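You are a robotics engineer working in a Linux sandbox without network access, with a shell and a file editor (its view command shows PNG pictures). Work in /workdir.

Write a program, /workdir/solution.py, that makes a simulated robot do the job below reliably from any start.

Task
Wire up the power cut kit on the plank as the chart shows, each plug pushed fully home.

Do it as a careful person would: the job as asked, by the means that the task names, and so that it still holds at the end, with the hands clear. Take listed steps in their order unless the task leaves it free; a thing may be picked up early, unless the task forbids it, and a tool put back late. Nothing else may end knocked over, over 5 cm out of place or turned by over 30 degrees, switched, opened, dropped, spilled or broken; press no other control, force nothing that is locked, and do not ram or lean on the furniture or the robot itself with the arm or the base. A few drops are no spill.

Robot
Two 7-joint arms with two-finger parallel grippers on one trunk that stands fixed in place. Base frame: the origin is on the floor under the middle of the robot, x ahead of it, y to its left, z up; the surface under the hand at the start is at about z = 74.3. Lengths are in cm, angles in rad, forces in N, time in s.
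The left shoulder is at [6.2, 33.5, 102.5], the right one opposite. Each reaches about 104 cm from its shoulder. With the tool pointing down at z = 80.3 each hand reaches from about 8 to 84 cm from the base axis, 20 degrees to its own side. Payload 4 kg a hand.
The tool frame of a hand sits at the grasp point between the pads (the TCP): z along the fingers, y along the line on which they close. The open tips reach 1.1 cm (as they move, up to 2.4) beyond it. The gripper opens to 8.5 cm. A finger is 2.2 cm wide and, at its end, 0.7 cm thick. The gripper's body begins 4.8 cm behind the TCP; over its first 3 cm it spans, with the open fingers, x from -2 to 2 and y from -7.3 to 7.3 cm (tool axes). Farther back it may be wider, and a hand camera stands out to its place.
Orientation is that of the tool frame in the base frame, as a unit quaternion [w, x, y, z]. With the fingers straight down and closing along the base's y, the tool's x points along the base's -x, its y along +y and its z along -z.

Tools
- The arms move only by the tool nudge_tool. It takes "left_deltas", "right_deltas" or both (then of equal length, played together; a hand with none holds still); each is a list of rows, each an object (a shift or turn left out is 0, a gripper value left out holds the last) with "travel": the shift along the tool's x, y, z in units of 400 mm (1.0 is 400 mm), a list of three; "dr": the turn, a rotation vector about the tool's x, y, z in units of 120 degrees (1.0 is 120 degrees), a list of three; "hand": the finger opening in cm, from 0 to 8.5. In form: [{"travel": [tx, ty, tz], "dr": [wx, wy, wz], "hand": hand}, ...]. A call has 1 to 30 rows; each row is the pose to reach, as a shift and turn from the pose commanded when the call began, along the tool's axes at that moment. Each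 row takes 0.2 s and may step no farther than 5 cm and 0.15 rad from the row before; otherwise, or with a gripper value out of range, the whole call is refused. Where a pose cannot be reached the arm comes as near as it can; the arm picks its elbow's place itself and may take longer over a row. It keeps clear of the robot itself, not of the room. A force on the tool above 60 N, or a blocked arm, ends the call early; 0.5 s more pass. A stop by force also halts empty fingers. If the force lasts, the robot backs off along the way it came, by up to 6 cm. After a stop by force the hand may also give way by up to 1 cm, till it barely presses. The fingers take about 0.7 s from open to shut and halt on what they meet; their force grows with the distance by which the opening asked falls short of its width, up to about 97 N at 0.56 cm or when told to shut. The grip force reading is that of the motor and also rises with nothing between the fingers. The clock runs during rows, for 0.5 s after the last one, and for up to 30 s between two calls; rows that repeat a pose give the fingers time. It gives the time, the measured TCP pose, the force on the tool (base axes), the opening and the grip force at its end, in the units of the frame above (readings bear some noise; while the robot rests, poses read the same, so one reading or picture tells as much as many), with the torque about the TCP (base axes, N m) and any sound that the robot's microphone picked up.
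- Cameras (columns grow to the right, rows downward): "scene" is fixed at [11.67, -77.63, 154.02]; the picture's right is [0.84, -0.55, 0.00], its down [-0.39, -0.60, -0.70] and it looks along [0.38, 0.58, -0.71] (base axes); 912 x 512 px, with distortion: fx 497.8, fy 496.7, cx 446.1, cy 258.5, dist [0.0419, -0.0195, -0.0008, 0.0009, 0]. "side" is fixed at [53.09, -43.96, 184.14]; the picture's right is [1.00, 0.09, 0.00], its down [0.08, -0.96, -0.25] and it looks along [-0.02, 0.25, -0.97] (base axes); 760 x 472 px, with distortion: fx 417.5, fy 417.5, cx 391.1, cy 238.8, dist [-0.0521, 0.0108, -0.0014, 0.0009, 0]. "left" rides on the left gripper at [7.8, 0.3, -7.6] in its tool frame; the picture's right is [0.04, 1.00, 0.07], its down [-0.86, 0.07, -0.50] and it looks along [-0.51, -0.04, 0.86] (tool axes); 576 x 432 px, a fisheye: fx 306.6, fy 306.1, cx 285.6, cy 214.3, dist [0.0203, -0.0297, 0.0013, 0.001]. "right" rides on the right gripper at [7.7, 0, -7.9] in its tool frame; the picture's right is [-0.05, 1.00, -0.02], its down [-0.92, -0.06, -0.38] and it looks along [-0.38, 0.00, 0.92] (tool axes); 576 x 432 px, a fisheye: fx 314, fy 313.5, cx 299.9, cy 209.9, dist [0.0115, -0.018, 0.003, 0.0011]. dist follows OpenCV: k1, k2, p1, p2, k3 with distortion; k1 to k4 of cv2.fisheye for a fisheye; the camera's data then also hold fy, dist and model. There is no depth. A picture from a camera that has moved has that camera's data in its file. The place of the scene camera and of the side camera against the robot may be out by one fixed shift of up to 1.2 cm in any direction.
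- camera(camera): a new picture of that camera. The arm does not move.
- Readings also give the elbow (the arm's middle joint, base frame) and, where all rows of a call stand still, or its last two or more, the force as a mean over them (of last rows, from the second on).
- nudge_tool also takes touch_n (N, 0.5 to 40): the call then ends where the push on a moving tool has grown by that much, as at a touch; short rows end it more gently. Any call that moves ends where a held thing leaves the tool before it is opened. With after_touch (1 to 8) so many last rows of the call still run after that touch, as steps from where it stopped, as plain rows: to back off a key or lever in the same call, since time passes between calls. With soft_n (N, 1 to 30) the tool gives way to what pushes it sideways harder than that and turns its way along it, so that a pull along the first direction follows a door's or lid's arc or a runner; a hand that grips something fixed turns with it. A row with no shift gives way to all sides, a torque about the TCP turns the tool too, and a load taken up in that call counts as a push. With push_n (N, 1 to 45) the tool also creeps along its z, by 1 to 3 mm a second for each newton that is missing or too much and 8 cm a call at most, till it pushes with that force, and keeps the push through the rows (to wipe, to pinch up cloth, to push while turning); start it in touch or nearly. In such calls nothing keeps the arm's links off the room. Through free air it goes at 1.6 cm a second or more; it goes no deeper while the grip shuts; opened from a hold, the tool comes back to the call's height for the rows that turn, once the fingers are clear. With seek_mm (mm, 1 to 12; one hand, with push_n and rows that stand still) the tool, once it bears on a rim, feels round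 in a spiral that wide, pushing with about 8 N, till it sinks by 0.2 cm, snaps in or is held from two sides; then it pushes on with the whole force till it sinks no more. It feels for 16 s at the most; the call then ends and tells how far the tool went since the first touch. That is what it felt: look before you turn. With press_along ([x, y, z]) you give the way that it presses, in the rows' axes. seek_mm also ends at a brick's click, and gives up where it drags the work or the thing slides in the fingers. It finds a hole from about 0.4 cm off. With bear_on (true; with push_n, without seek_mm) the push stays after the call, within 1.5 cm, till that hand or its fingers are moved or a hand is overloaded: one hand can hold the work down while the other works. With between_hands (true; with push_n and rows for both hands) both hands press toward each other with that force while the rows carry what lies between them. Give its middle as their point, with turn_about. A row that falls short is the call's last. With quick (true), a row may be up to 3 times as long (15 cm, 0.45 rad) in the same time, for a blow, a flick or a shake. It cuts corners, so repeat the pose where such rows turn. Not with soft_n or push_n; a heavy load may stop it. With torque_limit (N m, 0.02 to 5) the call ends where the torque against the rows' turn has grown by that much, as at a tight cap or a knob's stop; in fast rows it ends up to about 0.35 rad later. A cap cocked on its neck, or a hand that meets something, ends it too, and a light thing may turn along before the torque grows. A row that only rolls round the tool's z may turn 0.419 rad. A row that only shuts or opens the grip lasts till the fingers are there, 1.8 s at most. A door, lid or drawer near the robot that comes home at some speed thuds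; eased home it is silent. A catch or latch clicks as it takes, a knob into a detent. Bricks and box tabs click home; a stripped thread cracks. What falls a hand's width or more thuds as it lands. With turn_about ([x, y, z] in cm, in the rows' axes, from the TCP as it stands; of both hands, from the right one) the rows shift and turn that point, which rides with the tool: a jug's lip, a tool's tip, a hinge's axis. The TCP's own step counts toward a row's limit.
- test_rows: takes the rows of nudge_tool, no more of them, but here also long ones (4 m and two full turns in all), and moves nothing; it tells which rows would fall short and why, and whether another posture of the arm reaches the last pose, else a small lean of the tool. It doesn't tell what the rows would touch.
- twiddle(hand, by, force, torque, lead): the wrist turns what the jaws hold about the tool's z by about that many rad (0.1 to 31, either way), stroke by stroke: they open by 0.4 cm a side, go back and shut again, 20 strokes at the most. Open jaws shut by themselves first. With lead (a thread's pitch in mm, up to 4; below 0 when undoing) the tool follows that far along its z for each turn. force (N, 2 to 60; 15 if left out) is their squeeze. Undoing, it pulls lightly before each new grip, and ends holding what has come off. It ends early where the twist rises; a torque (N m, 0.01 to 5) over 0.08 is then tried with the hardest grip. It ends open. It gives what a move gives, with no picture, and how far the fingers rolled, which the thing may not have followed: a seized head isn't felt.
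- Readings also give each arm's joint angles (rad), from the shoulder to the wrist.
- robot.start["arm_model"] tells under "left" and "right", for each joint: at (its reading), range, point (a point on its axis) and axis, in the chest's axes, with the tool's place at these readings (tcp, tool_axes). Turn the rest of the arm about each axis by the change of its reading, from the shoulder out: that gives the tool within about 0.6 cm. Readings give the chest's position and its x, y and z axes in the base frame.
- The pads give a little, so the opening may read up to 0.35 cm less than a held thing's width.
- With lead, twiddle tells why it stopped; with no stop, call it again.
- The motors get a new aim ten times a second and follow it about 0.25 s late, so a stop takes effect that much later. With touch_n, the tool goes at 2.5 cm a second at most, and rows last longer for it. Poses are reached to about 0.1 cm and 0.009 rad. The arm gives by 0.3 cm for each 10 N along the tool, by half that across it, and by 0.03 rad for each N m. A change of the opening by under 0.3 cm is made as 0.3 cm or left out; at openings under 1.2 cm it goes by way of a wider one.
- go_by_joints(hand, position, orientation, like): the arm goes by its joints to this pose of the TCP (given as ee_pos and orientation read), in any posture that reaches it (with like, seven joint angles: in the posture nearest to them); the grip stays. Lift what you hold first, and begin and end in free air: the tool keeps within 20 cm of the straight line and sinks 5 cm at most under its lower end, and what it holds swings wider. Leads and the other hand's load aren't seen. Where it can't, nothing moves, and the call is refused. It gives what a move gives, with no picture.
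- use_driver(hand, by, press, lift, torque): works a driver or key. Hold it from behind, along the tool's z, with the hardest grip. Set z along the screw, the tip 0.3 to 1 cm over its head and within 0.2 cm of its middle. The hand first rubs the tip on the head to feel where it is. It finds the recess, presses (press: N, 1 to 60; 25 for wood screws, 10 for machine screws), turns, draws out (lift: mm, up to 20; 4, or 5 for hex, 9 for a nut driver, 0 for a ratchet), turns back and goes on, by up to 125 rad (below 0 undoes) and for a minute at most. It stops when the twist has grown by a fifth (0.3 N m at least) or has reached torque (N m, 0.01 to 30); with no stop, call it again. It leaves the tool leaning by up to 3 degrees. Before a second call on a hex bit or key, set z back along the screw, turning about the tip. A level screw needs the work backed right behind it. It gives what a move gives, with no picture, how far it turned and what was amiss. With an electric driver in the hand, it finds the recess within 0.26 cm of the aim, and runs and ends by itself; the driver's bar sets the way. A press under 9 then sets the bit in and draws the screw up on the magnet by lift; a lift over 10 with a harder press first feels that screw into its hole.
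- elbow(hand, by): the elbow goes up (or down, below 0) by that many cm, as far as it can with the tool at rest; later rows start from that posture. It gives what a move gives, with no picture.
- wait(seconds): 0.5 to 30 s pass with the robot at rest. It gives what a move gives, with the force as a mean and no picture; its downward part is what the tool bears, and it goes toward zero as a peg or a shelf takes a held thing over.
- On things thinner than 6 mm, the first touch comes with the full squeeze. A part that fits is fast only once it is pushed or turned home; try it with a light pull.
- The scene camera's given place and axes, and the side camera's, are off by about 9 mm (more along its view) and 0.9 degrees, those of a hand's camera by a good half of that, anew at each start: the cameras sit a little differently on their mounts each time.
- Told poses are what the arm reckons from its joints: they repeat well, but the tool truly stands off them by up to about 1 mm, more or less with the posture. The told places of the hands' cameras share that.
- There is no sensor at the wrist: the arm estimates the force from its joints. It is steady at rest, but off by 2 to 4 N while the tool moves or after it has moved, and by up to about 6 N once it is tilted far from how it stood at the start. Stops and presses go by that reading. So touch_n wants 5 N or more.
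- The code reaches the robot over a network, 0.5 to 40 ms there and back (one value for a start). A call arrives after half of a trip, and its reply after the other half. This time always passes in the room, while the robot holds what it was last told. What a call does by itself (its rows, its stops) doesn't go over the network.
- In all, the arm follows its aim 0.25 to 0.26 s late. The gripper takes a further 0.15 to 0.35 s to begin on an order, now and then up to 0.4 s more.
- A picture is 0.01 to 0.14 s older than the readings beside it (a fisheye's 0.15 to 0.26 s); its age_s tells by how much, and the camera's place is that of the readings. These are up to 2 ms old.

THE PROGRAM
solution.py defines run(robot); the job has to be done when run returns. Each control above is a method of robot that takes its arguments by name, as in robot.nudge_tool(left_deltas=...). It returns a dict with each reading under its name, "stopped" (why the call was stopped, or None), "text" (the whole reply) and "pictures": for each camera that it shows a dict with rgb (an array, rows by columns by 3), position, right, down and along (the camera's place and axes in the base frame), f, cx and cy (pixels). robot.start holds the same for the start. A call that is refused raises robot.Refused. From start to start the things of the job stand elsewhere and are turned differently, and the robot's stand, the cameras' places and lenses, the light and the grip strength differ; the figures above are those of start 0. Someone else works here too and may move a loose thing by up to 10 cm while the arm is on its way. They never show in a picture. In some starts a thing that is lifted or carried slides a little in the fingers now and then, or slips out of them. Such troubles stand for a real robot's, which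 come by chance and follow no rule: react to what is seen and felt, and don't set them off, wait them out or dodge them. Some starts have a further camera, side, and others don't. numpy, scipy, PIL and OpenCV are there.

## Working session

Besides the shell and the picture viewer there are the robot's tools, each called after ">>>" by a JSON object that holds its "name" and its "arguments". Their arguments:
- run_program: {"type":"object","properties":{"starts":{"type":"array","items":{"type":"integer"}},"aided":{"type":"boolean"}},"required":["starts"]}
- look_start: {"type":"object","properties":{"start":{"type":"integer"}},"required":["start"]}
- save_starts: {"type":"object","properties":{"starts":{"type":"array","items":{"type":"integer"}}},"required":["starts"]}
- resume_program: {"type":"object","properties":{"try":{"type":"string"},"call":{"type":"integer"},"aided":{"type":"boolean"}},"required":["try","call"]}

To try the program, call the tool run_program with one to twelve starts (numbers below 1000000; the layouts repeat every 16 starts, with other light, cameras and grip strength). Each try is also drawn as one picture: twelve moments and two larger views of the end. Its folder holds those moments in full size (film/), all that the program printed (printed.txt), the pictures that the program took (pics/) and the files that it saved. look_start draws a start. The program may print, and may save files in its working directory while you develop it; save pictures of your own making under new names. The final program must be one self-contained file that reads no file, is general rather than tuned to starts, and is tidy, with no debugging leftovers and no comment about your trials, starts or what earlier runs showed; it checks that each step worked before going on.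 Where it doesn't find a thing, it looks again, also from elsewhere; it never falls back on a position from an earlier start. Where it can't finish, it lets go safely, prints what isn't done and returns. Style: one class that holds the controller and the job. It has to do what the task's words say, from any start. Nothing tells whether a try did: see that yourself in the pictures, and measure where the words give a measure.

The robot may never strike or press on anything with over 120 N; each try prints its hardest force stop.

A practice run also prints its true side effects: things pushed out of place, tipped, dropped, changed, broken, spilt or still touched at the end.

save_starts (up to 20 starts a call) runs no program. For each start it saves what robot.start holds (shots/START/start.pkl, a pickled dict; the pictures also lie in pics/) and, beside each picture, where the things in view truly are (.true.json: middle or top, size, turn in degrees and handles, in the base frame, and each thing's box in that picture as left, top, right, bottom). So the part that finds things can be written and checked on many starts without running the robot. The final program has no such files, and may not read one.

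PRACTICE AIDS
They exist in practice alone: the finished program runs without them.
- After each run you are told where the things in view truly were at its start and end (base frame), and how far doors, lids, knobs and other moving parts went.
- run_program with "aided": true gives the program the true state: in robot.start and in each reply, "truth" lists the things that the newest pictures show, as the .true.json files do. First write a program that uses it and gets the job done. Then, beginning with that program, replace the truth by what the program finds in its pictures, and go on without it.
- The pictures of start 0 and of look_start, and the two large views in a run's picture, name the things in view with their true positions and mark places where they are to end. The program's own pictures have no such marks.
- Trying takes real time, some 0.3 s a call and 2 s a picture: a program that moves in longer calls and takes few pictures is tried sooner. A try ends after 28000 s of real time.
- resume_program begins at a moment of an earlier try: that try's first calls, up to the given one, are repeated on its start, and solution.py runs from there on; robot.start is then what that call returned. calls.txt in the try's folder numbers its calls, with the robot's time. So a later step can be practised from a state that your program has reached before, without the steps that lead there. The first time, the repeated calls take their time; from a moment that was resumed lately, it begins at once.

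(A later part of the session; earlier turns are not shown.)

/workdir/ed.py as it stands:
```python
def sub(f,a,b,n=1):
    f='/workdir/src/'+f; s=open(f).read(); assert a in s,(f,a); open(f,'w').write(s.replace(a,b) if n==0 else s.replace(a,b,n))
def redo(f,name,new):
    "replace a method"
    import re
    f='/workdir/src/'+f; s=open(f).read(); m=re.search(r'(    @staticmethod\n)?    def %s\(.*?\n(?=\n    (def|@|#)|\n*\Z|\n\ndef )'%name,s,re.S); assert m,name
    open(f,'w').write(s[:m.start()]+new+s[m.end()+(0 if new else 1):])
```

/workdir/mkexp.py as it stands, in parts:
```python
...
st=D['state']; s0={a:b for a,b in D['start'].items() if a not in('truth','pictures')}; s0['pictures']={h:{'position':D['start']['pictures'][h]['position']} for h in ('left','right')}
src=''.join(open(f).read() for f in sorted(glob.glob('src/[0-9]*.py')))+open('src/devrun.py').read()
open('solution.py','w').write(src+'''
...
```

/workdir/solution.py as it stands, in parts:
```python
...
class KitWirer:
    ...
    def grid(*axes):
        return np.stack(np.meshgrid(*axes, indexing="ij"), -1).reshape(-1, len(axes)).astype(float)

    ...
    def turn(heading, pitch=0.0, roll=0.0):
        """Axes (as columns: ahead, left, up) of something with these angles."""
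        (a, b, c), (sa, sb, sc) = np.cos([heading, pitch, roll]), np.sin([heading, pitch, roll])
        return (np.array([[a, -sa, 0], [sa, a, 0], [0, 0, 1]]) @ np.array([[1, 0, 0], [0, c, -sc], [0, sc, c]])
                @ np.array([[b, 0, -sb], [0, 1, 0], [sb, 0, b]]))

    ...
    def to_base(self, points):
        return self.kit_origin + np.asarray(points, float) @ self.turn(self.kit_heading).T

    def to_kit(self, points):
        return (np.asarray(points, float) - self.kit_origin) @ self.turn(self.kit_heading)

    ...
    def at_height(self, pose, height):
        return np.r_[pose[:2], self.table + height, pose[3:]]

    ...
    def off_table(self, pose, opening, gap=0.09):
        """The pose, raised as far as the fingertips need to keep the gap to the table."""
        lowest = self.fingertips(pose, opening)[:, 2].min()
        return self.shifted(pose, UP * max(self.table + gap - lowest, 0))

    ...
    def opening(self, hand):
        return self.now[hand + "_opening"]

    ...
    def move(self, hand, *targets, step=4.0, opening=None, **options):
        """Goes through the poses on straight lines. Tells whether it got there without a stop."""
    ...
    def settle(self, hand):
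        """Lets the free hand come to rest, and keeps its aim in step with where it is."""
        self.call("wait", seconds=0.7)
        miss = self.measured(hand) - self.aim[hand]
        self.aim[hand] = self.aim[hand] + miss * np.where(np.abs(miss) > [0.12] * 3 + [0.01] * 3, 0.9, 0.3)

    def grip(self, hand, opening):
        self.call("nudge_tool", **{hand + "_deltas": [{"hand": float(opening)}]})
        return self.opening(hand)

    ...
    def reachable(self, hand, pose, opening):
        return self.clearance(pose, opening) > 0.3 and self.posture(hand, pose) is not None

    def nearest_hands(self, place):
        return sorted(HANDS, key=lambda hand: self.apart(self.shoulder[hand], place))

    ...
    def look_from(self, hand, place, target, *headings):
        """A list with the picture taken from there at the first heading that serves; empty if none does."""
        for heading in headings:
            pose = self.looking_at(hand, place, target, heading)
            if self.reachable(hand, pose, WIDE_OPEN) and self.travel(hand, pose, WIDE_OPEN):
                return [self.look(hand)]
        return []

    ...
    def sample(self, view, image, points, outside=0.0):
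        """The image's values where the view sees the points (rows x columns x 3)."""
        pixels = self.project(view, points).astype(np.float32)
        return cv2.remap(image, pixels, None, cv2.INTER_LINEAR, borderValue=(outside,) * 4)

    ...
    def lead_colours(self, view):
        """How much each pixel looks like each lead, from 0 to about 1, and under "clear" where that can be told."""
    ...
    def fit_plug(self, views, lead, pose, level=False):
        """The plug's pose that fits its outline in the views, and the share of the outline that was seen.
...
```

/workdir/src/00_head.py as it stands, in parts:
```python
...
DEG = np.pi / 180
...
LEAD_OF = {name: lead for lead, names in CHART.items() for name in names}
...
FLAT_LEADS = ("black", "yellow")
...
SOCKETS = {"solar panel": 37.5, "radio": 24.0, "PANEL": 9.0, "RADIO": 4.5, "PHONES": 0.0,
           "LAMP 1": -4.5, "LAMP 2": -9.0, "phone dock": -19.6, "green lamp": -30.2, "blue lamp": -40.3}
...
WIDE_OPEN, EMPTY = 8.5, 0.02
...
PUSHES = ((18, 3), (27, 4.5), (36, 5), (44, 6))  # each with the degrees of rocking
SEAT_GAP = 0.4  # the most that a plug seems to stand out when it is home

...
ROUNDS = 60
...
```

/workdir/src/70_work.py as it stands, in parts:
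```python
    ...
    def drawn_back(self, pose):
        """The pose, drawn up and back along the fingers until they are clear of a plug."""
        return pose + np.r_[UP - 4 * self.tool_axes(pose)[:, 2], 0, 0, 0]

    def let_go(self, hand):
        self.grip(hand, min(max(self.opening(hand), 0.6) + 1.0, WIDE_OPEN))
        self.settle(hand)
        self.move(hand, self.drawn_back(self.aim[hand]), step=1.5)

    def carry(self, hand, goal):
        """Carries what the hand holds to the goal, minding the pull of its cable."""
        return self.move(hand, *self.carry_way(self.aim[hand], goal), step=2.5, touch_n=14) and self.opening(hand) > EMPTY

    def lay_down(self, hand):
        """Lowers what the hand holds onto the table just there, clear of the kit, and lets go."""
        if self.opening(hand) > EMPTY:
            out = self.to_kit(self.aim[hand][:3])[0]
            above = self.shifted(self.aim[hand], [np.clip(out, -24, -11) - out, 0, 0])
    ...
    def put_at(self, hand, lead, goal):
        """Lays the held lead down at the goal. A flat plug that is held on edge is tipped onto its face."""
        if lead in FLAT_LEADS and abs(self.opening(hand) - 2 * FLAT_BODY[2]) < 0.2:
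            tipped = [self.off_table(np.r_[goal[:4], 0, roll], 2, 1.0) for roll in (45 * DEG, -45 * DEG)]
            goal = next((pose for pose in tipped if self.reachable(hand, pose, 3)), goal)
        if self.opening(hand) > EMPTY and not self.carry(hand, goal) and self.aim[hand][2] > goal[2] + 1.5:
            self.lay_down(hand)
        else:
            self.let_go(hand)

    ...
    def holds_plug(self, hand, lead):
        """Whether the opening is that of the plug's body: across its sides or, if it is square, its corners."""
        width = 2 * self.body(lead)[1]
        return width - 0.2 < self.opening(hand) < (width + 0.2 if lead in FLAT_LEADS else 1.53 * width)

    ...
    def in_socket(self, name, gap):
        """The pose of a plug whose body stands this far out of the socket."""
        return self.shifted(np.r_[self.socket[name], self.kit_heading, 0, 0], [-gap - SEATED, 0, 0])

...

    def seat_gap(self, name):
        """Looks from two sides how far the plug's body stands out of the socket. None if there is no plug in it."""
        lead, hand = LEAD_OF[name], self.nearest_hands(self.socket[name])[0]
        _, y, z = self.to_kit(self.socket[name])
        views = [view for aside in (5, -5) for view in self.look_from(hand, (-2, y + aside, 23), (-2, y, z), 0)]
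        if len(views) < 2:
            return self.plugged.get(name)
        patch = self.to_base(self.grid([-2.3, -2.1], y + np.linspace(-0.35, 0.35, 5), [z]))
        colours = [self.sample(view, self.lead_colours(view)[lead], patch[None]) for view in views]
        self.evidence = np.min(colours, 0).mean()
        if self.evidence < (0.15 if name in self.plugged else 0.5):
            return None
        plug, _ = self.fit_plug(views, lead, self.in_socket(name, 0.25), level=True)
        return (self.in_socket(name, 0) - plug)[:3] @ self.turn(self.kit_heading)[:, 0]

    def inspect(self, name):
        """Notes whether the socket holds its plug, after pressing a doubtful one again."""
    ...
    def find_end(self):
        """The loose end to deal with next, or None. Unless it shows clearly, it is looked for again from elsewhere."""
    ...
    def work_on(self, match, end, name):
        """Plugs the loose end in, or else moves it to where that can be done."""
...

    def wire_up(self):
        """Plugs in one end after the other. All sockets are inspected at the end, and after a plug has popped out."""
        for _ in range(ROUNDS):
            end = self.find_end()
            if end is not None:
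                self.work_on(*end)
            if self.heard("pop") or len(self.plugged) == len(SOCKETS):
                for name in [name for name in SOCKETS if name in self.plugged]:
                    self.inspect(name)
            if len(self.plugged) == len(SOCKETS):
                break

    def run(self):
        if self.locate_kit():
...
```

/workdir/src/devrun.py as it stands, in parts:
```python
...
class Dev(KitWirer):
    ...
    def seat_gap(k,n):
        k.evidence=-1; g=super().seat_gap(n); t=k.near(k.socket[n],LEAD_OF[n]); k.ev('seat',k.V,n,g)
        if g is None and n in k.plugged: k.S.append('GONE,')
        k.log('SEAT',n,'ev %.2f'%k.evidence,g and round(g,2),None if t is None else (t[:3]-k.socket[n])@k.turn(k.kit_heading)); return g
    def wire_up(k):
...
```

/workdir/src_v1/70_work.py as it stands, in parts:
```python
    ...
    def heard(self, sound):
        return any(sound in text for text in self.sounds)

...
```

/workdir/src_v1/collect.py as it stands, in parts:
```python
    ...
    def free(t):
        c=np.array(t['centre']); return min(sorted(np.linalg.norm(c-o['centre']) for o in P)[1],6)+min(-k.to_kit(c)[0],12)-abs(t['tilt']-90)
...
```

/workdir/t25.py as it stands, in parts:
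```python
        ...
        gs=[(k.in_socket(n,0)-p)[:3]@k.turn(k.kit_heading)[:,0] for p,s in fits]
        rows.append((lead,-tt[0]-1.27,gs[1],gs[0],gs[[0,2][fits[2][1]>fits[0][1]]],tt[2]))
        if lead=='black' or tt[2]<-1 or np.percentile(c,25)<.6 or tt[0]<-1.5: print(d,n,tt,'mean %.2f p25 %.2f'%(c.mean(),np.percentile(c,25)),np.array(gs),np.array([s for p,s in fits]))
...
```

```bash
cd /workdir && sed -i 's/\[fits\[2\]\[1\]>fits\[0\]\[1\]\]/[int(fits[2][1]>fits[0][1])]/' t25.py && python3 t25.py
```

```text
015_start1 PHONES [-1.52  0.    0.12] mean 1.00 p25 1.00 [0.27 0.27 0.27] [0.79 0.79 0.79]
015_start1 PHONES [-1.54 -0.09  0.02] mean 0.98 p25 1.00 [0.29 0.28 0.29] [0.7  0.71 0.7 ]
015_start1 LAMP 1 [-2.59 -0.16 -4.07] mean 0.00 p25 0.00 [ 0.17 -0.24  0.69] [0.03 0.18 0.13]
015_start1 PHONES [-1.52  0.    0.02] mean 1.00 p25 1.00 [0.32 0.32 0.32] [0.87 0.87 0.85]
015_start1 LAMP 1 [-3.35 -0.43 -4.07] mean 0.00 p25 0.00 [-0.01  0.27  0.75] [0.   0.03 0.08]
015_start1 solar panel [-2.56 -0.08 -4.07] mean 0.00 p25 0.00 [0.   0.25 0.6 ] [0. 0. 0.]
015_start1 PHONES [-1.52  0.    0.02] mean 1.00 p25 1.00 [0.31 0.31 0.31] [0.85 0.85 0.88]
015_start1 RADIO [-1.41 -0.05  0.02] mean 0.86 p25 0.77 [0.25 0.24 0.25] [0.75 0.77 0.76]
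015_start1 radio [-1.34 -0.06 -0.07] mean 0.86 p25 0.78 [0.25 0.26 0.25] [0.81 0.81 0.83]
015_start10 radio [-1.17  0.04 -0.19] mean 0.96 p25 0.93 [ 0.08 -0.14  0.75] [0.37 0.53 0.16]
015_start10 radio [-1.26  0.15 -0.09] mean 0.95 p25 0.98 [0.14 0.21 0.73] [0.81 0.21 0.11]
015_start10 RADIO [-2.55 -0.3  -4.21] mean 0.30 p25 0.02 [-0.14 -0.16  0.99] [0.22 0.2  0.13]
015_start10 radio [-1.18 -0.06 -0.09] mean 1.09 p25 1.05 [0.13 0.13 0.84] [0.56 0.21 0.14]
015_start10 RADIO [-2.55 -0.3  -4.21] mean 0.30 p25 0.01 [-0.16 -0.05  1.22] [0.27 0.34 0.15]
015_start10 RADIO [-2.55 -0.3  -4.21] mean 0.31 p25 0.03 [-0.22 -0.06  1.05] [0.03 0.24 0.15]
015_start10 blue lamp [-2.14  0.65 -3.39] mean 0.00 p25 0.00 [-0.07  0.74  0.56] [0.29 0.42 0.29]
015_start10 radio [-1.18 -0.06 -0.09] mean 1.03 p25 1.00 [0.13 0.15 0.75] [0.58 0.31 0.06]
015_start10 RADIO [-2.55 -0.3  -4.21] mean 0.29 p25 0.02 [-0.06  0.04  1.15] [0.38 0.28 0.11]
015_start10 LAMP 2 [-3.96 -1.18 -4.13] mean 0.00 p25 0.00 [0.   0.25 0.6 ] [0.   0.   0.01]
015_start10 phone dock [-2.16  0.04 -3.4 ] mean 0.08 p25 0.00 [0.38 0.55 1.33] [0.16 0.19 0.14]
015_start10 radio [-1.18 -0.06 -0.09] mean 1.06 p25 1.01 [ 0.13 -0.09  0.78] [0.55 0.54 0.14]
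015_start10 RADIO [-2.55 -0.3  -4.21] mean 0.28 p25 0.00 [-0.02  0.07  0.98] [0.03 0.28 0.13]
015_start12 green lamp [-3.76 -1.31 -4.  ] mean 0.00 p25 0.00 [0.   1.08 1.44] [0.   0.07 0.08]
015_start12 LAMP 1 [-2.34 -1.36 -3.41] mean 0.00 p25 0.00 [-0.01  0.31  0.83] [0.2  0.24 0.27]
015_start12 RADIO [-1.18 -0.07 -0.12] mean 0.63 p25 0.49 [0.13 0.24 0.63] [0.65 0.19 0.25]
015_start12 radio [-1.19 -0.08 -0.21] mean 0.72 p25 0.66 [0.09 0.1  0.67] [0.64 0.59 0.17]
015_start2 LAMP 2 [-3.25 -0.75 -4.09] mean 0.00 p25 0.00 [0.81 0.93 0.89] [0.15 0.14 0.15]
015_start2 LAMP 2 [-2.73 -1.14 -4.09] mean 0.00 p25 0.00 [-0.01 -0.12  2.69] [0.23 0.2  0.02]
015_start2 LAMP 1 [-2.71  0.75 -3.69] mean 0.00 p25 0.00 [-0.13  0.65  2.52] [0.2  0.17 0.02]
015_start2 green lamp [-1.74  2.51 -3.89] mean 0.00 p25 0.00 [0.   0.25 0.6 ] [0. 0. 0.]
015_start21 LAMP 1 [-3.02  0.43 -4.  ] mean 0.04 p25 0.00 [0.81 0.39 0.8 ] [0.23 0.15 0.23]
015_start21 LAMP 1 [-3.02  0.43 -3.8 ] mean 0.00 p25 0.00 [0.14 0.38 1.21] [0.36 0.38 0.43]
015_start21 RADIO [-1.31 -0.05 -0.11] mean 0.86 p25 0.76 [0.14 0.14 0.6 ] [0.81 0.82 0.27]
015_start21 radio [-1.22 -0.04 -0.11] mean 0.82 p25 0.68 [0.23 0.03 0.6 ] [0.72 0.58 0.41]
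015_start23 LAMP 2 [-2.83 -0.85 -4.11] mean 0.00 p25 0.00 [0.48 0.57 0.26] [0.18 0.2  0.2 ]
015_start23 LAMP 2 [-2.74 -0.96 -4.11] mean 0.00 p25 0.00 [0.57 0.4  0.32] [0.19 0.2  0.23]
015_start23 phone dock [-3.45  0.46 -4.34] mean 0.00 p25 0.00 [0.   0.77 0.51] [0.   0.1  0.06]
015_start23 radio [-1.13  0.03 -0.11] mean 1.19 p25 1.13 [ 0.12 -0.11  0.76] [0.86 0.19 0.14]
015_start23 RADIO [-1.12 -0.03 -0.21] mean 1.12 p25 1.05 [ 0.18 -0.24  0.78] [0.61 0.22 0.26]
015_start25 RADIO [-1.22 -0.11 -0.04] mean 0.86 p25 0.77 [ 0.11 -0.06  0.82] [0.66 0.55 0.12]
015_start25 RADIO [-1.23 -0.01 -0.04] mean 0.96 p25 0.91 [0.04 0.05 0.74] [0.7  0.73 0.22]
015_start25 RADIO [-1.23 -0.01 -0.04] mean 0.90 p25 0.82 [ 0.14 -0.09  0.75] [0.66 0.5  0.05]
015_start25 radio [-1.16 -0.12 -0.04] mean 0.95 p25 0.89 [0.26 0.04 0.66] [0.61 0.51 0.19]
015_start25 blue lamp [-2.04 -1.3  -3.22] mean 0.00 p25 0.00 [0.26 0.5  0.61] [0.35 0.48 0.36]
015_start25 PHONES [-3.13  0.35 -4.14] mean 0.00 p25 0.00 [0.28 0.62 0.05] [0.12 0.15 0.12]
015_start25 radio [-1.16 -0.12 -0.04] mean 0.95 p25 0.92 [0.28 0.02 0.61] [0.55 0.51 0.39]
015_start25 RADIO [-1.23 -0.01 -0.04] mean 0.76 p25 0.68 [-0.11 -0.1   0.38] [0.48 0.49 0.3 ]
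015_start4 phone dock [-3.7   0.23 -4.11] mean 0.00 p25 0.00 [-0.01  0.36  0.64] [0.03 0.06 0.02]
015_start4 phone dock [-3.9   0.43 -4.11] mean 0.00 p25 0.00 [0.   0.23 0.86] [0.   0.05 0.08]
015_start4 solar panel [-2.73 -0.05 -4.02] mean 0.00 p25 0.00 [0.   0.25 0.6 ] [0. 0. 0.]
015_start4 PANEL [-1.96 -0.42 -4.02] mean 0.03 p25 0.00 [0.04 0.25 0.67] [0.26 0.08 0.1 ]
015_start4 RADIO [-1.29 -0.05 -0.02] mean 0.92 p25 0.88 [0.28 0.28 0.7 ] [0.79 0.79 0.29]
015_start4 radio [-1.3  -0.06 -0.02] mean 1.01 p25 0.96 [0.2  0.2  0.83] [0.8  0.81 0.2 ]
red 11 err mean [0.11 0.1  0.15] sd [0.1  0.08 0.11] max [0.12 0.26 0.26 0.27]
black 21 err mean [0.11 0.2  0.2 ] sd [0.11 0.1  0.1 ] max [0.14 0.28 0.28 0.28]
yellow 33 err mean [0.13 0.14 0.14] sd [0.07 0.08 0.08] max [0.15 0.3  0.3  0.3 ]
green 20 err mean [0.15 0.15 0.15] sd [0.12 0.12 0.07] max [0.18 0.35 0.38 0.37]
blue 18 err mean [0.17 0.15 0.14] sd [0.11 0.06 0.05] max [0.11 0.32 0.28 0.28]
```

```bash
cd /workdir && grep -n -B22 -A8 "pop" runs/015_start2/log.txt | cut -c1-230 | tail -70
```

```text
315-   nudge r [-4.23 -9.53  6.61 -0.07 33.04 -0.08] [-2.3 -0.9  3. ] 2.21 832.1   
316-   nudge r [-6.38 -9.52 10.98  0.01 33.17 -0.21] [-2.7 -1.8  1.1] 2.21 834.6   
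317-   nudge r [ -8.34  -6.91  14.28   0.13  12.05 -15.28] [-1.4 -0.2  1.4] 8.53 836.3   
318-   nudge r [-25.87 -36.76  34.03  14.22   0.23  -0.11] [-0.5  0.5 -0.6] 8.53 839.2   
319-   go_by r [-25.9  -36.77  33.98  13.99  -0.23  -0.  ] [-1.5 -0.6  0.7] 8.53 853.8   
320-   nudge r [ -8.29  -6.94  14.34   0.22  12.06 -15.52] [-2.4  0.4  1. ] 8.53 856.5   
--
484-TAKE -0.02 1.22
485-   nudge r [-4.9  -4.55  6.72  0.22 33.13  0.09] [-2.8 -0.2  2.7] 1.19 1271.7   
486-HELD LAMP 1 tip err [-0.09  0.09  0.04] [0.22 3.  ]
487-   nudge r [-3.79 -4.59  6.63 -0.18 32.68 -0.09] [-4.2 -0.7  2. ] 1.19 1275.4   
488-   nudge r [-2.63 -4.53  6.77  0.16 31.14 -0.38] [-17.    0.4  -3.1] 1.19 1279.2 18  snap
489-ROCK 18 [ 0.91 -0.01 -0.03]
490-   nudge r [-2.68 -4.57  6.68  0.19 32.54 -0.09] [-6.8  1.3  1.2] 1.19 1279.9   
491-   nudge r [-2.69 -4.57  6.67  0.11 32.66  0.06] [-5.5  0.5  2.3] 1.19 1280.6   
492-   nudge r [-2.59 -4.55  6.82  0.19 30.19 -0.38] [-27.7   4.3   5.1] 1.19 1284.3 27  
493-ROCK 27 [ 0.93 -0.03 -0.04]
494-   nudge r [-2.65 -4.56  6.74  0.15 31.5  -0.33] [-13.1   3.6   0.3] 1.19 1285.0   
495-   nudge r [-2.68 -4.55  6.69  0.12 32.35 -0.34] [-7.2  1.8  2. ] 1.19 1285.7   
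496-   nudge r [-2.7  -4.55  6.69  0.02 32.56 -0.28] [-4.4  1.3  2.3] 1.19 1286.4   
497-   nudge r [-2.7  -4.55  6.68  0.01 32.7  -0.26] [-2.3  1.9  1.9] 1.19 1287.2   
498-   nudge r [-2.71 -4.55  6.67  0.16 32.91 -0.16] [2.  1.9 0. ] 1.19 1287.9   
499-   nudge r [-2.72 -4.55  6.66  0.16 33.02 -0.15] [ 3.4  2.  -0.2] 1.19 1288.6   
500-   nudge r [-2.72 -4.55  6.66  0.15 33.05 -0.14] [ 5.   2.1 -1.4] 1.19 1289.3   
501-   nudge r [-2.73 -4.55  6.65  0.01 33.28 -0.19] [ 6.   1.5 -0.5] 1.19 1290.0   
502-   nudge r [-2.73 -4.55  6.64  0.02 33.39 -0.18] [ 7.8  1.7 -1.1] 1.19 1290.7   
503-   nudge r [-2.82 -4.56  6.65  0.05 33.37 -0.07] [ 8.6  1.9 -1. ] 1.19 1291.5   
504-   nudge r [-2.92 -4.56  6.63  0.05 33.37 -0.07] [ 8.3  2.3 -1.1] 1.19 1292.2   
505-   nudge r [-2.98 -4.55  6.62  0.04 33.52 -0.05] [8.3 1.6 0.3] 1.19 1292.9   
506:   nudge r [-3.77 -4.57  6.45 -0.24 32.82 -0.3 ] [-2.2 -2.4  2.1] 1.19 1294.3   pop
507-   nudge r [-3.76 -4.69  6.42 -0.24 32.82 -0.3 ] [-2.4 -2.4  2.2] 2.21 1296.2   
508-   nudge r [-6.   -4.67 10.86 -0.12 32.93 -0.31] [-3.7 -0.4  1. ] 2.21 1298.7   
509-   nudge r [ -8.37  -2.55  14.32   0.03  12.14 -15.03] [-1.   0.1 -0.5] 8.53 1300.4   
510-   nudge r [-8.35 -7.65 14.03  0.17 12.44 15.51] [-2.4 -0.2  0.3] 8.53 1303.1   
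511-SEAT LAMP 1 ev 0.00 None [-2.71  0.75 -3.69]
512-   nudge r [ -8.37  -6.98  14.35   0.02  12.16 -15.14] [-0.7  0.   0. ] 8.53 1306.1   
513-   nudge r [ -8.38 -12.12  14.05   0.08  11.86  15.32] [-2.3 -1.6  0.2] 8.53 1308.9   
514-SEAT LAMP 2 ev 1.00 0.32 [-1.38  0.03  0.01]
--
704-   nudge l [-15.44  44.98  27.72  -0.04   2.56  -0.14] [-0.1  0.  -0.1] 8.53 1780.0   
705-   nudge l [-48.66  55.33  34.01  14.22   0.23   0.11] [-1.1  0.4 -0.5] 8.53 1783.8   
706-   nudge r [-15.74  -3.56  28.    -0.03   2.53   0.09] [-0.9 -0.9 -1.6] 8.47 1786.8   
707-   nudge r [-15.75 -24.55  28.06  -0.03   2.53   0.09] [-1.4  1.2 -1.2] 8.47 1790.5   
708-   nudge r [-15.76 -45.5   27.97  -0.03   2.4    0.18] [-0.5  0.5 -1.1] 8.47 1793.5   
709-===== 23 radio 0.41 [-11.1  -14.65   0.49  37.5    0.     0.  ]
710-   nudge r [-19.3  -14.43  11.57  37.69  11.97 -27.99] [-2.7 -0.8  1.6] 8.47 1799.3   
711-   nudge r [-15.86 -18.83  11.25  37.42  12.18  -0.04] [-1.5 -0.4  0.6] 8.47 1803.0   
712-   nudge r [-12.41 -23.37  11.15  37.24  11.95  28.  ] [-1.1  0.4  0.3] 8.47 1805.8   
713-SHIFT ('right', array([-14.66, -19.34,   2.35,  65.  ,   0.  ,   0.  ]), 1.6, array([-18.  ,  -7.  ,   2.65,  65.  ,   0.  ,   0.  ]))
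714-   nudge r [-14.68 -19.3    6.31  64.78   0.    -0.  ] [-0.8 -0.7 -1.6] 1.56 1809.4   
715-   nudge r [-14.64 -19.32   3.82  65.25  -0.05   0.15] [-0.4  0.3 -1.1] 1.56 1812.1   
716-   nudge r [-14.63 -19.33   2.46  65.25  -0.1    0.05] [-1.7 -2.4  3.7] 1.56 1813.6   
717-   nudge r [-14.67 -19.24   2.47  65.4    0.    -0.  ] [-1.1 -1.8  4. ] 0.31 1815.1   
718-TAKE 0.12 0.31
719-   nudge r [-16.52 -19.49   9.11  65.14   0.69  -1.22] [ 4.3 -2.4 -1.3] 0.31 1819.9  stopped in row 6 (right hand): the force on the tool changed by as much as was asked; the  
720-   nudge r [-16.49 -19.4    3.3   65.13   0.85  -1.42] [ 6.3 -2.7  1.2] 0.31 1823.0   
721-   nudge r [-16.3  -19.39   3.44  65.03   0.96  -1.72] [-1.  -0.1 -1.3] 1.63 1825.0   
722-   nudge r [-16.91 -19.43   8.08  65.04   0.38  -1.07] [ 1.  -0.6 -2.2] 1.63 1827.5   
723-   nudge r [-16.72 -19.4   10.66  65.04   0.48  -1.12] [ 4.6 -1.4 -3.8] 1.67 1828.3   
724-   nudge r [-15.45 -17.1   15.8   36.02   5.45   2.22] [ 10.4  -5.3 -13.8] 8.47 1830.8  stopped in row 6 (right hand): the force on the tool passed its limit at 75 N (the reading 
725-   nudge r [-13.35 -18.03  18.34  34.02  14.41   4.98] [  9.9   4.2 -17.1] 8.36 1833.1  stopped in row 4 (right hand): the force on the tool passed its limit at 87 N (the reading 
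726:   nudge r [-14.26 -16.74  19.51  24.21  13.91   5.97] [-2.9 -0.1  2.8] 8.47 1834.1  stopped in row 3 (right hand): the force on the tool passed its limit at 71 N (the reading pop
727-   nudge r [-26.13 -36.31  34.58  13.08  -0.44  -1.49] [ 0.1  0.6 -1.9] 8.47 1836.2   
728-   nudge r [-16.48 -17.03  27.04  45.63   9.65   2.54] [-0.8  1.4 -1.6] 8.47 1838.9   
729-   nudge r [-18.86 -36.51  27.18   0.16   8.79  -0.07] [-0.7  0.8 -1.1] 8.47 1842.1   
730-   nudge r [-25.91 -36.72  34.04  13.87  -0.     0.11] [-1.2  0.8 -1. ] 8.47 1845.0   
731-   nudge l [-18.58  12.03  26.97   0.05   8.99   0.19] [-0.5  0.8 -0.1] 8.53 1848.9   
732-   nudge l [-18.5   35.92  26.98   0.05   8.99   0.19] [-1.9  0.5 -0.5] 8.53 1852.0   
733-   nudge l [-15.57   2.82  27.68  -0.14   2.29   0.17] [-1.9  0.6  1. ] 8.53 1856.5   
734-   nudge l [-15.47  23.92  27.73  -0.03   2.53   0.09] [-1.8  0.   0.1] 8.53 1859.6   
```

```bash
cd /workdir && cat > e.py <<'E'
from ed import *
redo('70_work.py','seat_gap','''    def seat_gap(self, name):
        """Looks from two sides how far the plug's body stands out of the socket. None if there is no plug in it."""
        lead, hand = LEAD_OF[name], self.nearest_hands(self.socket[name])[0]
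        _, y, z = self.to_kit(self.socket[name])
        views = [view for aside in (5, -5) for view in self.look_from(hand, (-2, y + aside, 23), (-2, y, z), 0)]
        if len(views) < 2:
            return self.plugged.get(name)
        body = self.grid(np.linspace(-2.3, -1.3, 5), y + self.body(lead)[1] * np.linspace(-0.7, 0.7, 5), [z])
        colours = [self.sample(view, self.lead_colours(view)[lead], self.to_base(body[None])) for view in views]
        if np.percentile(np.min(colours, 0), 30) < (0.15 if name in self.plugged else 0.35):
            return None
        fits = [self.fit_plug(views, lead, self.in_socket(name, gap), level=True) for gap in (0, 0.3, 0.6)]
        plug, _ = max(fits, key=lambda fit: fit[1])
        return (self.in_socket(name, 0) - plug)[:3] @ self.turn(self.kit_heading)[:, 0]
''')
redo('70_work.py','let_go','''    def let_go(self, hand):
        """Opens the hand and lifts it clear. If a cable has caught on a finger, it gives slack and twists free."""
        self.grip(hand, min(max(self.opening(hand), 0.6) + 1.0, WIDE_OPEN))
        self.settle(hand)
        clear = self.drawn_back(self.aim[hand])
        self.move(hand, clear, step=1.5)
        for twist in (0, 0.8, -0.8):
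            slack = clear + [0, 0, 0, twist, 0, 0]
            if twist and self.reachable(hand, slack, 4):
                self.move(hand, slack, opening=4)
            if self.move(hand, self.at_height(self.aim[hand], 16), step=1.5, touch_n=12):
                break
''')
sub('70_work.py','''            tipped = [self.off_table(np.r_[goal[:4], 0, roll], 2, 1.0) for roll in (45 * DEG, -45 * DEG)]
''','''            rolls = np.array([45, -45]) * DEG * (-1) ** len(self.setbacks[lead])
            tipped = [self.off_table(np.r_[goal[:4], 0, roll], 2, 1.0) for roll in rolls]
''')
redo('70_work.py','wire_up','''    def wire_up(self):
        """Plugs in one end after the other. All sockets are inspected when none is left or a plug has popped out."""
        for _ in range(ROUNDS):
            end = self.find_end() if len(self.plugged) < len(SOCKETS) else None
            if end is not None:
                self.work_on(*end)
            if end is None or self.heard("pop"):
                believed = set(self.plugged)
                for name in SOCKETS:
                    self.inspect(name)
                if end is None and believed == set(self.plugged):
                    break
''')
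sub('00_head.py','SEAT_GAP = 0.4 ','SEAT_GAP = 0.5 ')
sub('70_work.py','(width + 0.2 if lead in FLAT_LEADS','(width + 0.16 if lead in FLAT_LEADS')
sub('devrun.py',"k.evidence=-1; ","")
sub('devrun.py',"'ev %.2f'%k.evidence,","")
E
python3 e.py && cat src/[0-9]*.py src/devrun.py > solution.py && python3 -c "import solution" && grep -h TAKE runs/01[3-5]_*/log.txt runs/025*/log.txt | awk '$3>1.5{print $3}' | sort -n | uniq -c | tr '\n' ';'
```

```text
      2 1.52;      6 1.56;     11 1.59;     12 1.6;     14 1.61;      8 1.63;      9 1.64;      5 1.65;     22 1.67;     29 1.68;     10 1.71;      3 1.77;      1 1.79;      1 1.82;      1 1.92;      6 2.35;      1 2.4;      2 2.44;
```

>>> {"name": "run_program", "arguments": {"starts": [32,33,34,35,36,37,38,39]}}

```text
start 32: the program ran to its end; ended at 1501 s after 792 calls; force stops 0; side effects: none; picture: runs/026_start32/film.png
truly, at the start (base frame, cm): red lead middle [59.1, 4.6, 74.6]; red plug middle [58.2, -6.4, 74.9], turned -161.0 degrees; red plug middle [60.3, -8.2, 74.9], turned -178.0 degrees; black lead middle [53.3, 20.3, 74.6]; black plug middle [43.1, 12.8, 74.8], turned 121.0 degrees; black plug middle [54.6, 12.3, 74.8], turned 161.0 degrees; yellow lead middle [43.7, -7.9, 74.6]; yellow plug middle [46.6, 2.6, 74.8], turned -27.0 degrees; yellow plug middle [47.5, -0.3, 74.8], turned -13.0 degrees; green lead middle [52.9, -50.4, 74.6]; green plug middle [42.1, -54.4, 74.9], turned 125.0 degrees; green plug middle [46.1, -60.6, 74.9], turned 123.0 degrees; blue lead middle [43.9, -18.3, 74.6]; blue plug middle [48.4, -6.3, 74.9], turned -31.0 degrees; blue plug middle [53.9, -10.1, 74.9], turned -71.0 degrees
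truly, at the end (base frame, cm): red lead middle [58.4, 11.9, 76.6]; red plug middle [65.3, -3.6, 79.0], turned -100.0 degrees; red plug middle [69.6, 24.5, 79.0], turned -98.0 degrees; black lead middle [58.2, 3.5, 76.7]; black plug middle [64.6, -8.1, 79.0], turned -100.0 degrees; black plug middle [67.5, 11.2, 78.9], turned -99.0 degrees; yellow lead middle [54.5, -22.8, 77.2]; yellow plug middle [63.9, -12.6, 79.0], turned -97.0 degrees; yellow plug middle [61.0, -31.8, 79.0], turned -99.0 degrees; green lead middle [57.9, -29.3, 77.5]; green plug middle [59.4, -42.2, 78.9], turned 81.0 degrees; green plug middle [63.3, -17.0, 79.0], turned -99.0 degrees; blue lead middle [53.3, -35.1, 76.9]; blue plug middle [62.6, -21.4, 79.0], turned -98.0 degrees; blue plug middle [57.9, -52.0, 79.0], turned -101.0 degrees
[noway] bluel:01.[noway] LAMP2:(crowd) LAMP2:(crowd) LAMP2:01.[noway] phone:01. PHONE:01.[noway] LAMP1:01. green:01. solar:(kit) PANEL:01[STOP in row 16 (right hand): the arm was blocked; the commanded pose is now t]2[STOP in row 16 (right hand): the arm was blocked; the commanded pose is now t]. solar:01. RADIO:01. radio:01. 1688

start 33: the program ran to its end; ended at 1429 s after 798 calls; force stops 0; side effects: none; picture: runs/026_start33/film.png
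truly, at the start (base frame, cm): red lead middle [51.2, 53.6, 73.8]; red plug middle [54.4, 44.6, 73.7], turned -140.0 degrees; red plug middle [54.6, 40.4, 73.8], turned -163.0 degrees; black lead middle [42.8, 42.4, 73.3]; black plug middle [41.3, 30.4, 73.6], turned -173.0 degrees; black plug middle [51.8, 36.6, 73.6], turned -144.0 degrees; yellow lead middle [42.6, 9.7, 73.3]; yellow plug middle [43.4, 19.3, 73.6], turned -24.0 degrees; yellow plug middle [49.0, 18.4, 73.6], turned -32.0 degrees; green lead middle [68.2, -15.3, 73.3]; green plug middle [64.4, -24.4, 73.7], turned -171.0 degrees; green plug middle [72.0, -28.5, 73.7], turned -173.0 degrees; blue lead middle [67.7, -4.2, 73.4]; blue plug middle [55.7, 1.4, 73.7], turned 76.0 degrees; blue plug middle [64.9, 8.7, 73.7], turned 35.0 degrees
truly, at the end (base frame, cm): red lead middle [52.8, 44.4, 75.5]; red plug middle [64.4, 32.2, 77.7], turned -80.0 degrees; red plug middle [59.3, 60.2, 77.8], turned -79.0 degrees; black lead middle [55.2, 36.0, 75.6]; black plug middle [65.2, 27.7, 77.8], turned -80.0 degrees; black plug middle [61.7, 46.9, 77.8], turned -80.0 degrees; yellow lead middle [62.7, 11.9, 76.4]; yellow plug middle [66.0, 23.3, 77.8], turned -79.0 degrees; yellow plug middle [69.5, 4.1, 77.8], turned -80.0 degrees; green lead middle [62.2, 5.1, 75.5]; green plug middle [71.4, -6.2, 77.8], turned -80.0 degrees; green plug middle [66.8, 18.8, 77.8], turned -79.0 degrees; blue lead middle [61.7, -2.2, 75.3]; blue plug middle [67.6, 14.4, 77.8], turned -79.0 degrees; blue plug middle [73.2, -16.1, 77.8], turned -80.0 degrees
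[noway] bluel:(kit) bluel:0. LAMP2:0. LAMP1:0. green:0. PHONE:0. phone:0. PANEL:(crowd) solar:0.[noway] PANEL:0. RADIO:0.[noway] radio:(kit) again radio:nofit,(-) radio:01.[noway] 1556

start 34: the program ran to its end; ended at 1460 s after 810 calls; force stops 0; side effects: none; picture: runs/026_start34/film.png
truly, at the start (base frame, cm): red lead middle [59.1, 5.4, 73.6]; red plug middle [52.9, -5.7, 73.9], turned 152.0 degrees; red plug middle [60.9, -6.8, 73.9], turned -167.0 degrees; black lead middle [54.9, 13.6, 73.5]; black plug middle [47.7, 6.8, 73.8], turned 145.0 degrees; black plug middle [50.3, 4.3, 73.8], turned 148.0 degrees; yellow lead middle [58.5, -27.0, 73.5]; yellow plug middle [54.3, -17.8, 73.8], turned 12.0 degrees; yellow plug middle [58.6, -16.9, 73.8], turned 12.0 degrees; green lead middle [40.5, -28.8, 73.6]; green plug middle [35.0, -42.3, 73.9], turned 156.0 degrees; green plug middle [47.4, -36.6, 73.9], turned 169.0 degrees; blue lead middle [53.4, -40.8, 73.5]; blue plug middle [50.7, -29.0, 73.9], turned 6.0 degrees; blue plug middle [53.5, -27.4, 73.9], turned 1.0 degrees
truly, at the end (base frame, cm): red lead middle [65.1, 7.0, 75.6]; red plug middle [70.6, -8.9, 78.0], turned -105.0 degrees; red plug middle [77.6, 18.6, 78.0], turned -103.0 degrees; black lead middle [63.8, -1.8, 75.9]; black plug middle [69.5, -13.3, 77.9], turned -104.0 degrees; black plug middle [74.3, 5.6, 78.0], turned -103.0 degrees; yellow lead middle [60.7, -26.7, 76.1]; yellow plug middle [68.4, -17.7, 78.0], turned -104.0 degrees; yellow plug middle [63.7, -36.6, 78.1], turned -104.0 degrees; green lead middle [58.2, -32.5, 76.7]; green plug middle [61.1, -46.8, 78.0], turned -106.0 degrees; green plug middle [67.3, -22.1, 77.9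], turned -104.0 degrees; blue lead middle [54.5, -40.4, 75.4]; blue plug middle [66.2, -26.5, 78.0], turned -103.0 degrees; blue plug middle [58.7, -56.5, 78.0], turned -105.0 degrees
[noway] solar:01. PANEL:01. radio:0. RADIO:(reach) RADIO:01. bluel:01. LAMP2:(crowd) LAMP2:0.[noway] phone:0.[noway] PHONE:0. green:01.[noway] LAMP1:(crowd) LAMP1:(reach) LAMP1:012.[noway] 1568

start 35: the program ran to its end; ended at 2291 s after 1237 calls; force stops 0; side effects: none; picture: runs/026_start35/film.png
truly, at the start (base frame, cm): red lead middle [62.3, 30.0, 75.0]; red plug middle [58.8, 19.1, 75.4], turned 163.0 degrees; red plug middle [69.7, 18.0, 75.4], turned -153.0 degrees; black lead middle [56.0, 10.3, 75.0]; black plug middle [56.1, -0.7, 75.3], turned -154.0 degrees; black plug middle [64.1, 3.6, 75.3], turned -164.0 degrees; yellow lead middle [49.0, -13.7, 75.3]; yellow plug middle [40.9, -9.2, 75.3], turned 31.0 degrees; yellow plug middle [44.8, -3.0, 75.3], turned 34.0 degrees; green lead middle [49.6, -23.0, 75.2]; green plug middle [50.1, -29.8, 75.4], turned 165.0 degrees; green plug middle [42.9, -35.0, 75.4], turned 170.0 degrees; blue lead middle [63.1, -19.9, 75.0]; blue plug middle [61.8, -6.4, 75.4], turned -6.0 degrees; blue plug middle [63.1, -8.0, 75.4], turned 3.0 degrees
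truly, at the end (base frame, cm): red lead middle [62.7, 19.0, 76.7]; red plug middle [69.5, 3.7, 79.4], turned -99.0 degrees; red plug middle [73.3, 32.1, 79.4], turned -97.0 degrees; black lead middle [61.9, 10.1, 78.0]; black plug middle [68.9, -0.7, 79.4], turned -97.0 degrees; black plug middle [71.5, 18.7, 79.4], turned -97.0 degrees; yellow lead middle [58.9, -13.7, 77.1]; yellow plug middle [68.3, -5.1, 79.4], turned -97.0 degrees; yellow plug middle [65.8, -24.4, 79.4], turned -99.0 degrees; green lead middle [60.8, -20.6, 77.5]; green plug middle [67.8, -9.5, 79.4], turned -97.0 degrees; green plug middle [64.3, -34.8, 79.4], turned -98.0 degrees; blue lead middle [56.3, -28.9, 77.6]; blue plug middle [63.0, -44.7, 79.4], turned 82.0 degrees; blue plug middle [67.2, -13.9, 79.4], turned -3.0 degrees
[noway] bluel:(kit) bluel:(crowd) LAMP1:0. green:0.[noway] phone:0.[noway] PHONE:0. bluel:(crowd) bluel:(crowd) bluel:(crowd) bluel:(crowd) solar:(kit) solar:0. PANEL:0. radio:(kit)carryX(the force on t),[thud] radio:0. RADIO:0. bluel:(crowd) bluel:(crowd) bluel:(crowd) bluel:(crowd) bluel:(crowd) again LAMP2:nofit,(-)take0.1/0.0, again LAMP2:nofit,(-)take0.0/0.1, LAMP2:0. bluel:(crowd) bluel:0. 2258

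start 36: the program ran to its end; ended at 1465 s after 771 calls; force stops 0; side effects: none; picture: runs/026_start36/film.png
truly, at the start (base frame, cm): red lead middle [55.7, 25.4, 73.7]; red plug middle [54.9, 13.0, 74.0], turned -173.0 degrees; red plug middle [59.3, 13.6, 74.0], turned -173.0 degrees; black lead middle [50.0, 25.1, 73.7]; black plug middle [44.3, 16.6, 73.8], turned 153.0 degrees; black plug middle [48.1, 15.2, 73.8], turned 161.0 degrees; yellow lead middle [58.2, -14.5, 73.7]; yellow plug middle [60.6, -6.6, 73.8], turned 15.0 degrees; yellow plug middle [57.6, -4.1, 73.8], turned -11.0 degrees; green lead middle [57.0, -38.4, 74.1]; green plug middle [49.0, -42.6, 74.2], turned 131.0 degrees; green plug middle [52.4, -50.5, 74.0], turned 168.0 degrees; blue lead middle [59.6, -31.4, 73.7]; blue plug middle [51.5, -21.9, 74.0], turned 64.0 degrees; blue plug middle [64.1, -17.7, 74.0], turned -16.0 degrees
truly, at the end (base frame, cm): red lead middle [60.2, 21.2, 75.4]; red plug middle [69.2, 6.7, 78.1], turned -89.0 degrees; red plug middle [68.3, 35.2, 78.1], turned -88.0 degrees; black lead middle [63.8, 12.6, 76.7]; black plug middle [69.3, 2.2, 78.1], turned -89.0 degrees; black plug middle [68.7, 21.7, 78.0], turned -88.0 degrees; yellow lead middle [61.6, -12.3, 75.7]; yellow plug middle [69.4, -2.3, 78.0], turned -88.0 degrees; yellow plug middle [69.9, -21.8, 78.0], turned -89.0 degrees; green lead middle [67.3, -21.8, 78.4]; green plug middle [70.2, -32.2, 78.1], turned -90.0 degrees; green plug middle [69.5, -6.8, 78.0], turned -88.0 degrees; blue lead middle [62.5, -26.7, 75.9]; blue plug middle [69.7, -11.3, 78.0], turned -88.0 degrees; blue plug middle [70.5, -42.2, 78.1], turned -89.0 degrees
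 bluel:0. LAMP2:0. PHONE:0. phone:(kit)take0.1/0.0, phone:(kit) phone:0. green:0.[noway] LAMP1:0. solar:0.[noway] PANEL:0. RADIO:01[STOP in row 16 (left hand): the arm was blocked; the commanded pose is now th]2[STOP in row 16 (left hand): the arm was blocked (hand on something outside); ]3FAIL,aside1.65, radio:0.[noway] RADIO:0. 1593

start 37: the program ran to its end; ended at 1316 s after 703 calls; force stops 0; side effects: none; picture: runs/026_start37/film.png
truly, at the start (base frame, cm): red lead middle [57.4, 29.2, 74.7]; red plug middle [65.0, 17.4, 74.8], turned -161.0 degrees; red plug middle [65.8, 24.6, 74.8], turned -156.0 degrees; black lead middle [52.0, 33.6, 74.5]; black plug middle [46.1, 27.9, 74.7], turned 133.0 degrees; black plug middle [47.2, 23.5, 74.7], turned 143.0 degrees; yellow lead middle [53.8, 4.3, 74.5]; yellow plug middle [46.7, 11.2, 74.7], turned 19.0 degrees; yellow plug middle [56.1, 16.0, 74.7], turned -4.0 degrees; green lead middle [53.1, -33.6, 74.6]; green plug middle [48.5, -45.9, 74.8], turned 178.0 degrees; green plug middle [62.6, -42.8, 74.8], turned -153.0 degrees; blue lead middle [55.0, -26.0, 74.5]; blue plug middle [51.8, -13.8, 74.8], turned 0.0 degrees; blue plug middle [58.9, -12.8, 74.8], turned -16.0 degrees
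truly, at the end (base frame, cm): red lead middle [59.0, 26.4, 76.3]; red plug middle [68.3, 11.9, 78.9], turned -89.0 degrees; red plug middle [67.2, 40.5, 78.9], turned -87.0 degrees; black lead middle [61.9, 16.7, 77.2]; black plug middle [68.4, 7.5, 78.9], turned -89.0 degrees; black plug middle [67.7, 27.0, 78.9], turned -88.0 degrees; yellow lead middle [60.6, -7.0, 76.8]; yellow plug middle [68.6, 3.1, 78.8], turned -88.0 degrees; yellow plug middle [69.3, -16.4, 78.8], turned -88.0 degrees; green lead middle [62.8, -14.1, 77.7]; green plug middle [69.7, -26.9, 78.9], turned -89.0 degrees; green plug middle [68.8, -1.4, 78.8], turned -88.0 degrees; blue lead middle [61.6, -19.5, 76.2]; blue plug middle [69.0, -5.8, 78.8], turned -88.0 degrees; blue plug middle [70.1, -36.9, 78.9], turned -89.0 degrees
 bluel:01.[noway] LAMP2:01. green:01.[noway] LAMP1:01. phone:0. PHONE:0. solar:nofit,(-) PANEL:01.[noway] solar:01. RADIO:0. radio:0.[noway] 1472

start 38: the program ran to its end; ended at 2311 s after 1278 calls; force stops 0; side effects: none; picture: runs/026_start38/film.png
truly, at the start (base frame, cm): red lead middle [51.1, 37.2, 75.1]; red plug middle [53.9, 25.0, 75.4], turned -153.0 degrees; red plug middle [62.8, 30.5, 75.4], turned -127.0 degrees; black lead middle [45.5, 37.3, 75.1]; black plug middle [42.7, 28.3, 75.2], turned 179.0 degrees; black plug middle [45.2, 26.7, 75.2], turned 173.0 degrees; yellow lead middle [48.2, 12.3, 75.0]; yellow plug middle [53.8, 19.9, 75.2], turned -8.0 degrees; yellow plug middle [58.2, 14.6, 75.2], turned -71.0 degrees; green lead middle [54.7, -21.1, 75.1]; green plug middle [57.7, -32.6, 75.4], turned -169.0 degrees; green plug middle [56.0, -31.9, 75.4], turned -176.0 degrees; blue lead middle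 [63.6, -15.2, 75.0]; blue plug middle [53.9, -5.6, 75.4], turned 27.0 degrees; blue plug middle [64.8, -2.0, 75.4], turned 57.0 degrees
truly, at the end (base frame, cm): red lead middle [58.5, 31.7, 76.9]; red plug middle [68.1, 17.7, 79.5], turned -90.0 degrees; red plug middle [67.6, 46.0, 79.5], turned -88.0 degrees; black lead middle [59.7, 22.8, 77.1]; black plug middle [68.1, 13.1, 79.4], turned -89.0 degrees; black plug middle [67.8, 32.6, 79.5], turned -88.0 degrees; yellow lead middle [60.3, -1.4, 76.9]; yellow plug middle [68.2, 8.5, 79.5], turned -87.0 degrees; yellow plug middle [68.6, -11.0, 79.5], turned -88.0 degrees; green lead middle [60.2, -8.8, 77.4]; green plug middle [68.7, -21.4, 79.5], turned -89.0 degrees; green plug middle [68.3, 4.0, 79.4], turned -176.0 degrees; blue lead middle [64.1, -14.9, 79.3]; blue plug middle [68.4, -0.6, 79.5], turned -88.0 degrees; blue plug middle [68.9, -31.4, 79.5], turned -90.0 degrees
[noway] solar:01.[noway] PANEL:01.[noway] radio:0. RADIO:01. bluel:(kit) phone:01. PHONE:0. green:(crowd) LAMP2:01. bluel:(crowd) bluel:(reach)take0.5/0.1, bluel:(reach) bluel:01. green:(crowd) green:(crowd) green:(crowd) green:(crowd) LAMP1:(crowd) green:(crowd) green:(crowd) green:(crowd) LAMP1:(crowd) green:(crowd) LAMP1:(crowd) LAMP1:(crowd) green:0. LAMP1:(crowd)take0.2/1.2, LAMP1:01. 2391

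start 39: the program ran to its end; ended at 1264 s after 689 calls; force stops 0; side effects: none; picture: runs/026_start39/film.png
truly, at the start (base frame, cm): red lead middle [58.1, 41.6, 75.2]; red plug middle [54.1, 37.4, 75.6], turned 172.0 degrees; red plug middle [56.8, 28.0, 75.6], turned -141.0 degrees; black lead middle [35.5, 41.8, 75.0]; black plug middle [40.1, 31.9, 75.4], turned -121.0 degrees; black plug middle [44.7, 37.9, 75.4], turned -141.0 degrees; yellow lead middle [46.4, 4.5, 75.4]; yellow plug middle [41.0, 13.0, 75.4], turned 26.0 degrees; yellow plug middle [45.5, 14.8, 75.4], turned 12.0 degrees; green lead middle [54.5, -17.3, 75.2]; green plug middle [49.0, -29.2, 75.6], turned 136.0 degrees; green plug middle [55.4, -25.2, 75.6], turned 120.0 degrees; blue lead middle [50.7, 4.3, 75.2]; blue plug middle [49.4, 17.5, 75.6], turned 5.0 degrees; blue plug middle [54.1, 16.4, 75.6], turned -12.0 degrees
truly, at the end (base frame, cm): red lead middle [59.4, 43.1, 77.3]; red plug middle [63.1, 55.7, 79.6], turned -84.0 degrees; red plug middle [66.2, 27.2, 79.6], turned -84.0 degrees; black lead middle [57.4, 31.9, 77.5]; black plug middle [66.7, 22.8, 79.6], turned -84.0 degrees; black plug middle [64.5, 42.3, 79.6], turned -84.0 degrees; yellow lead middle [59.9, 8.0, 77.4]; yellow plug middle [67.2, 18.4, 79.6], turned -84.0 degrees; yellow plug middle [69.2, -0.8, 79.5], turned -87.0 degrees; green lead middle [64.9, 1.6, 78.4]; green plug middle [70.4, -11.3, 79.6], turned -85.0 degrees; green plug middle [67.7, 14.1, 79.6], turned -84.0 degrees; blue lead middle [60.4, -6.8, 77.1]; blue plug middle [68.1, 9.7, 79.6], turned -84.0 degrees; blue plug middle [71.4, -21.3, 79.6], turned -84.0 degrees
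[noway] green:0. LAMP1:0. PANEL:0.[noway] solar:0.[noway] RADIO:(reach) bluel:0. LAMP2:0. phone:01. PHONE:0. RADIO:0.[noway] radio:0. 1349
```

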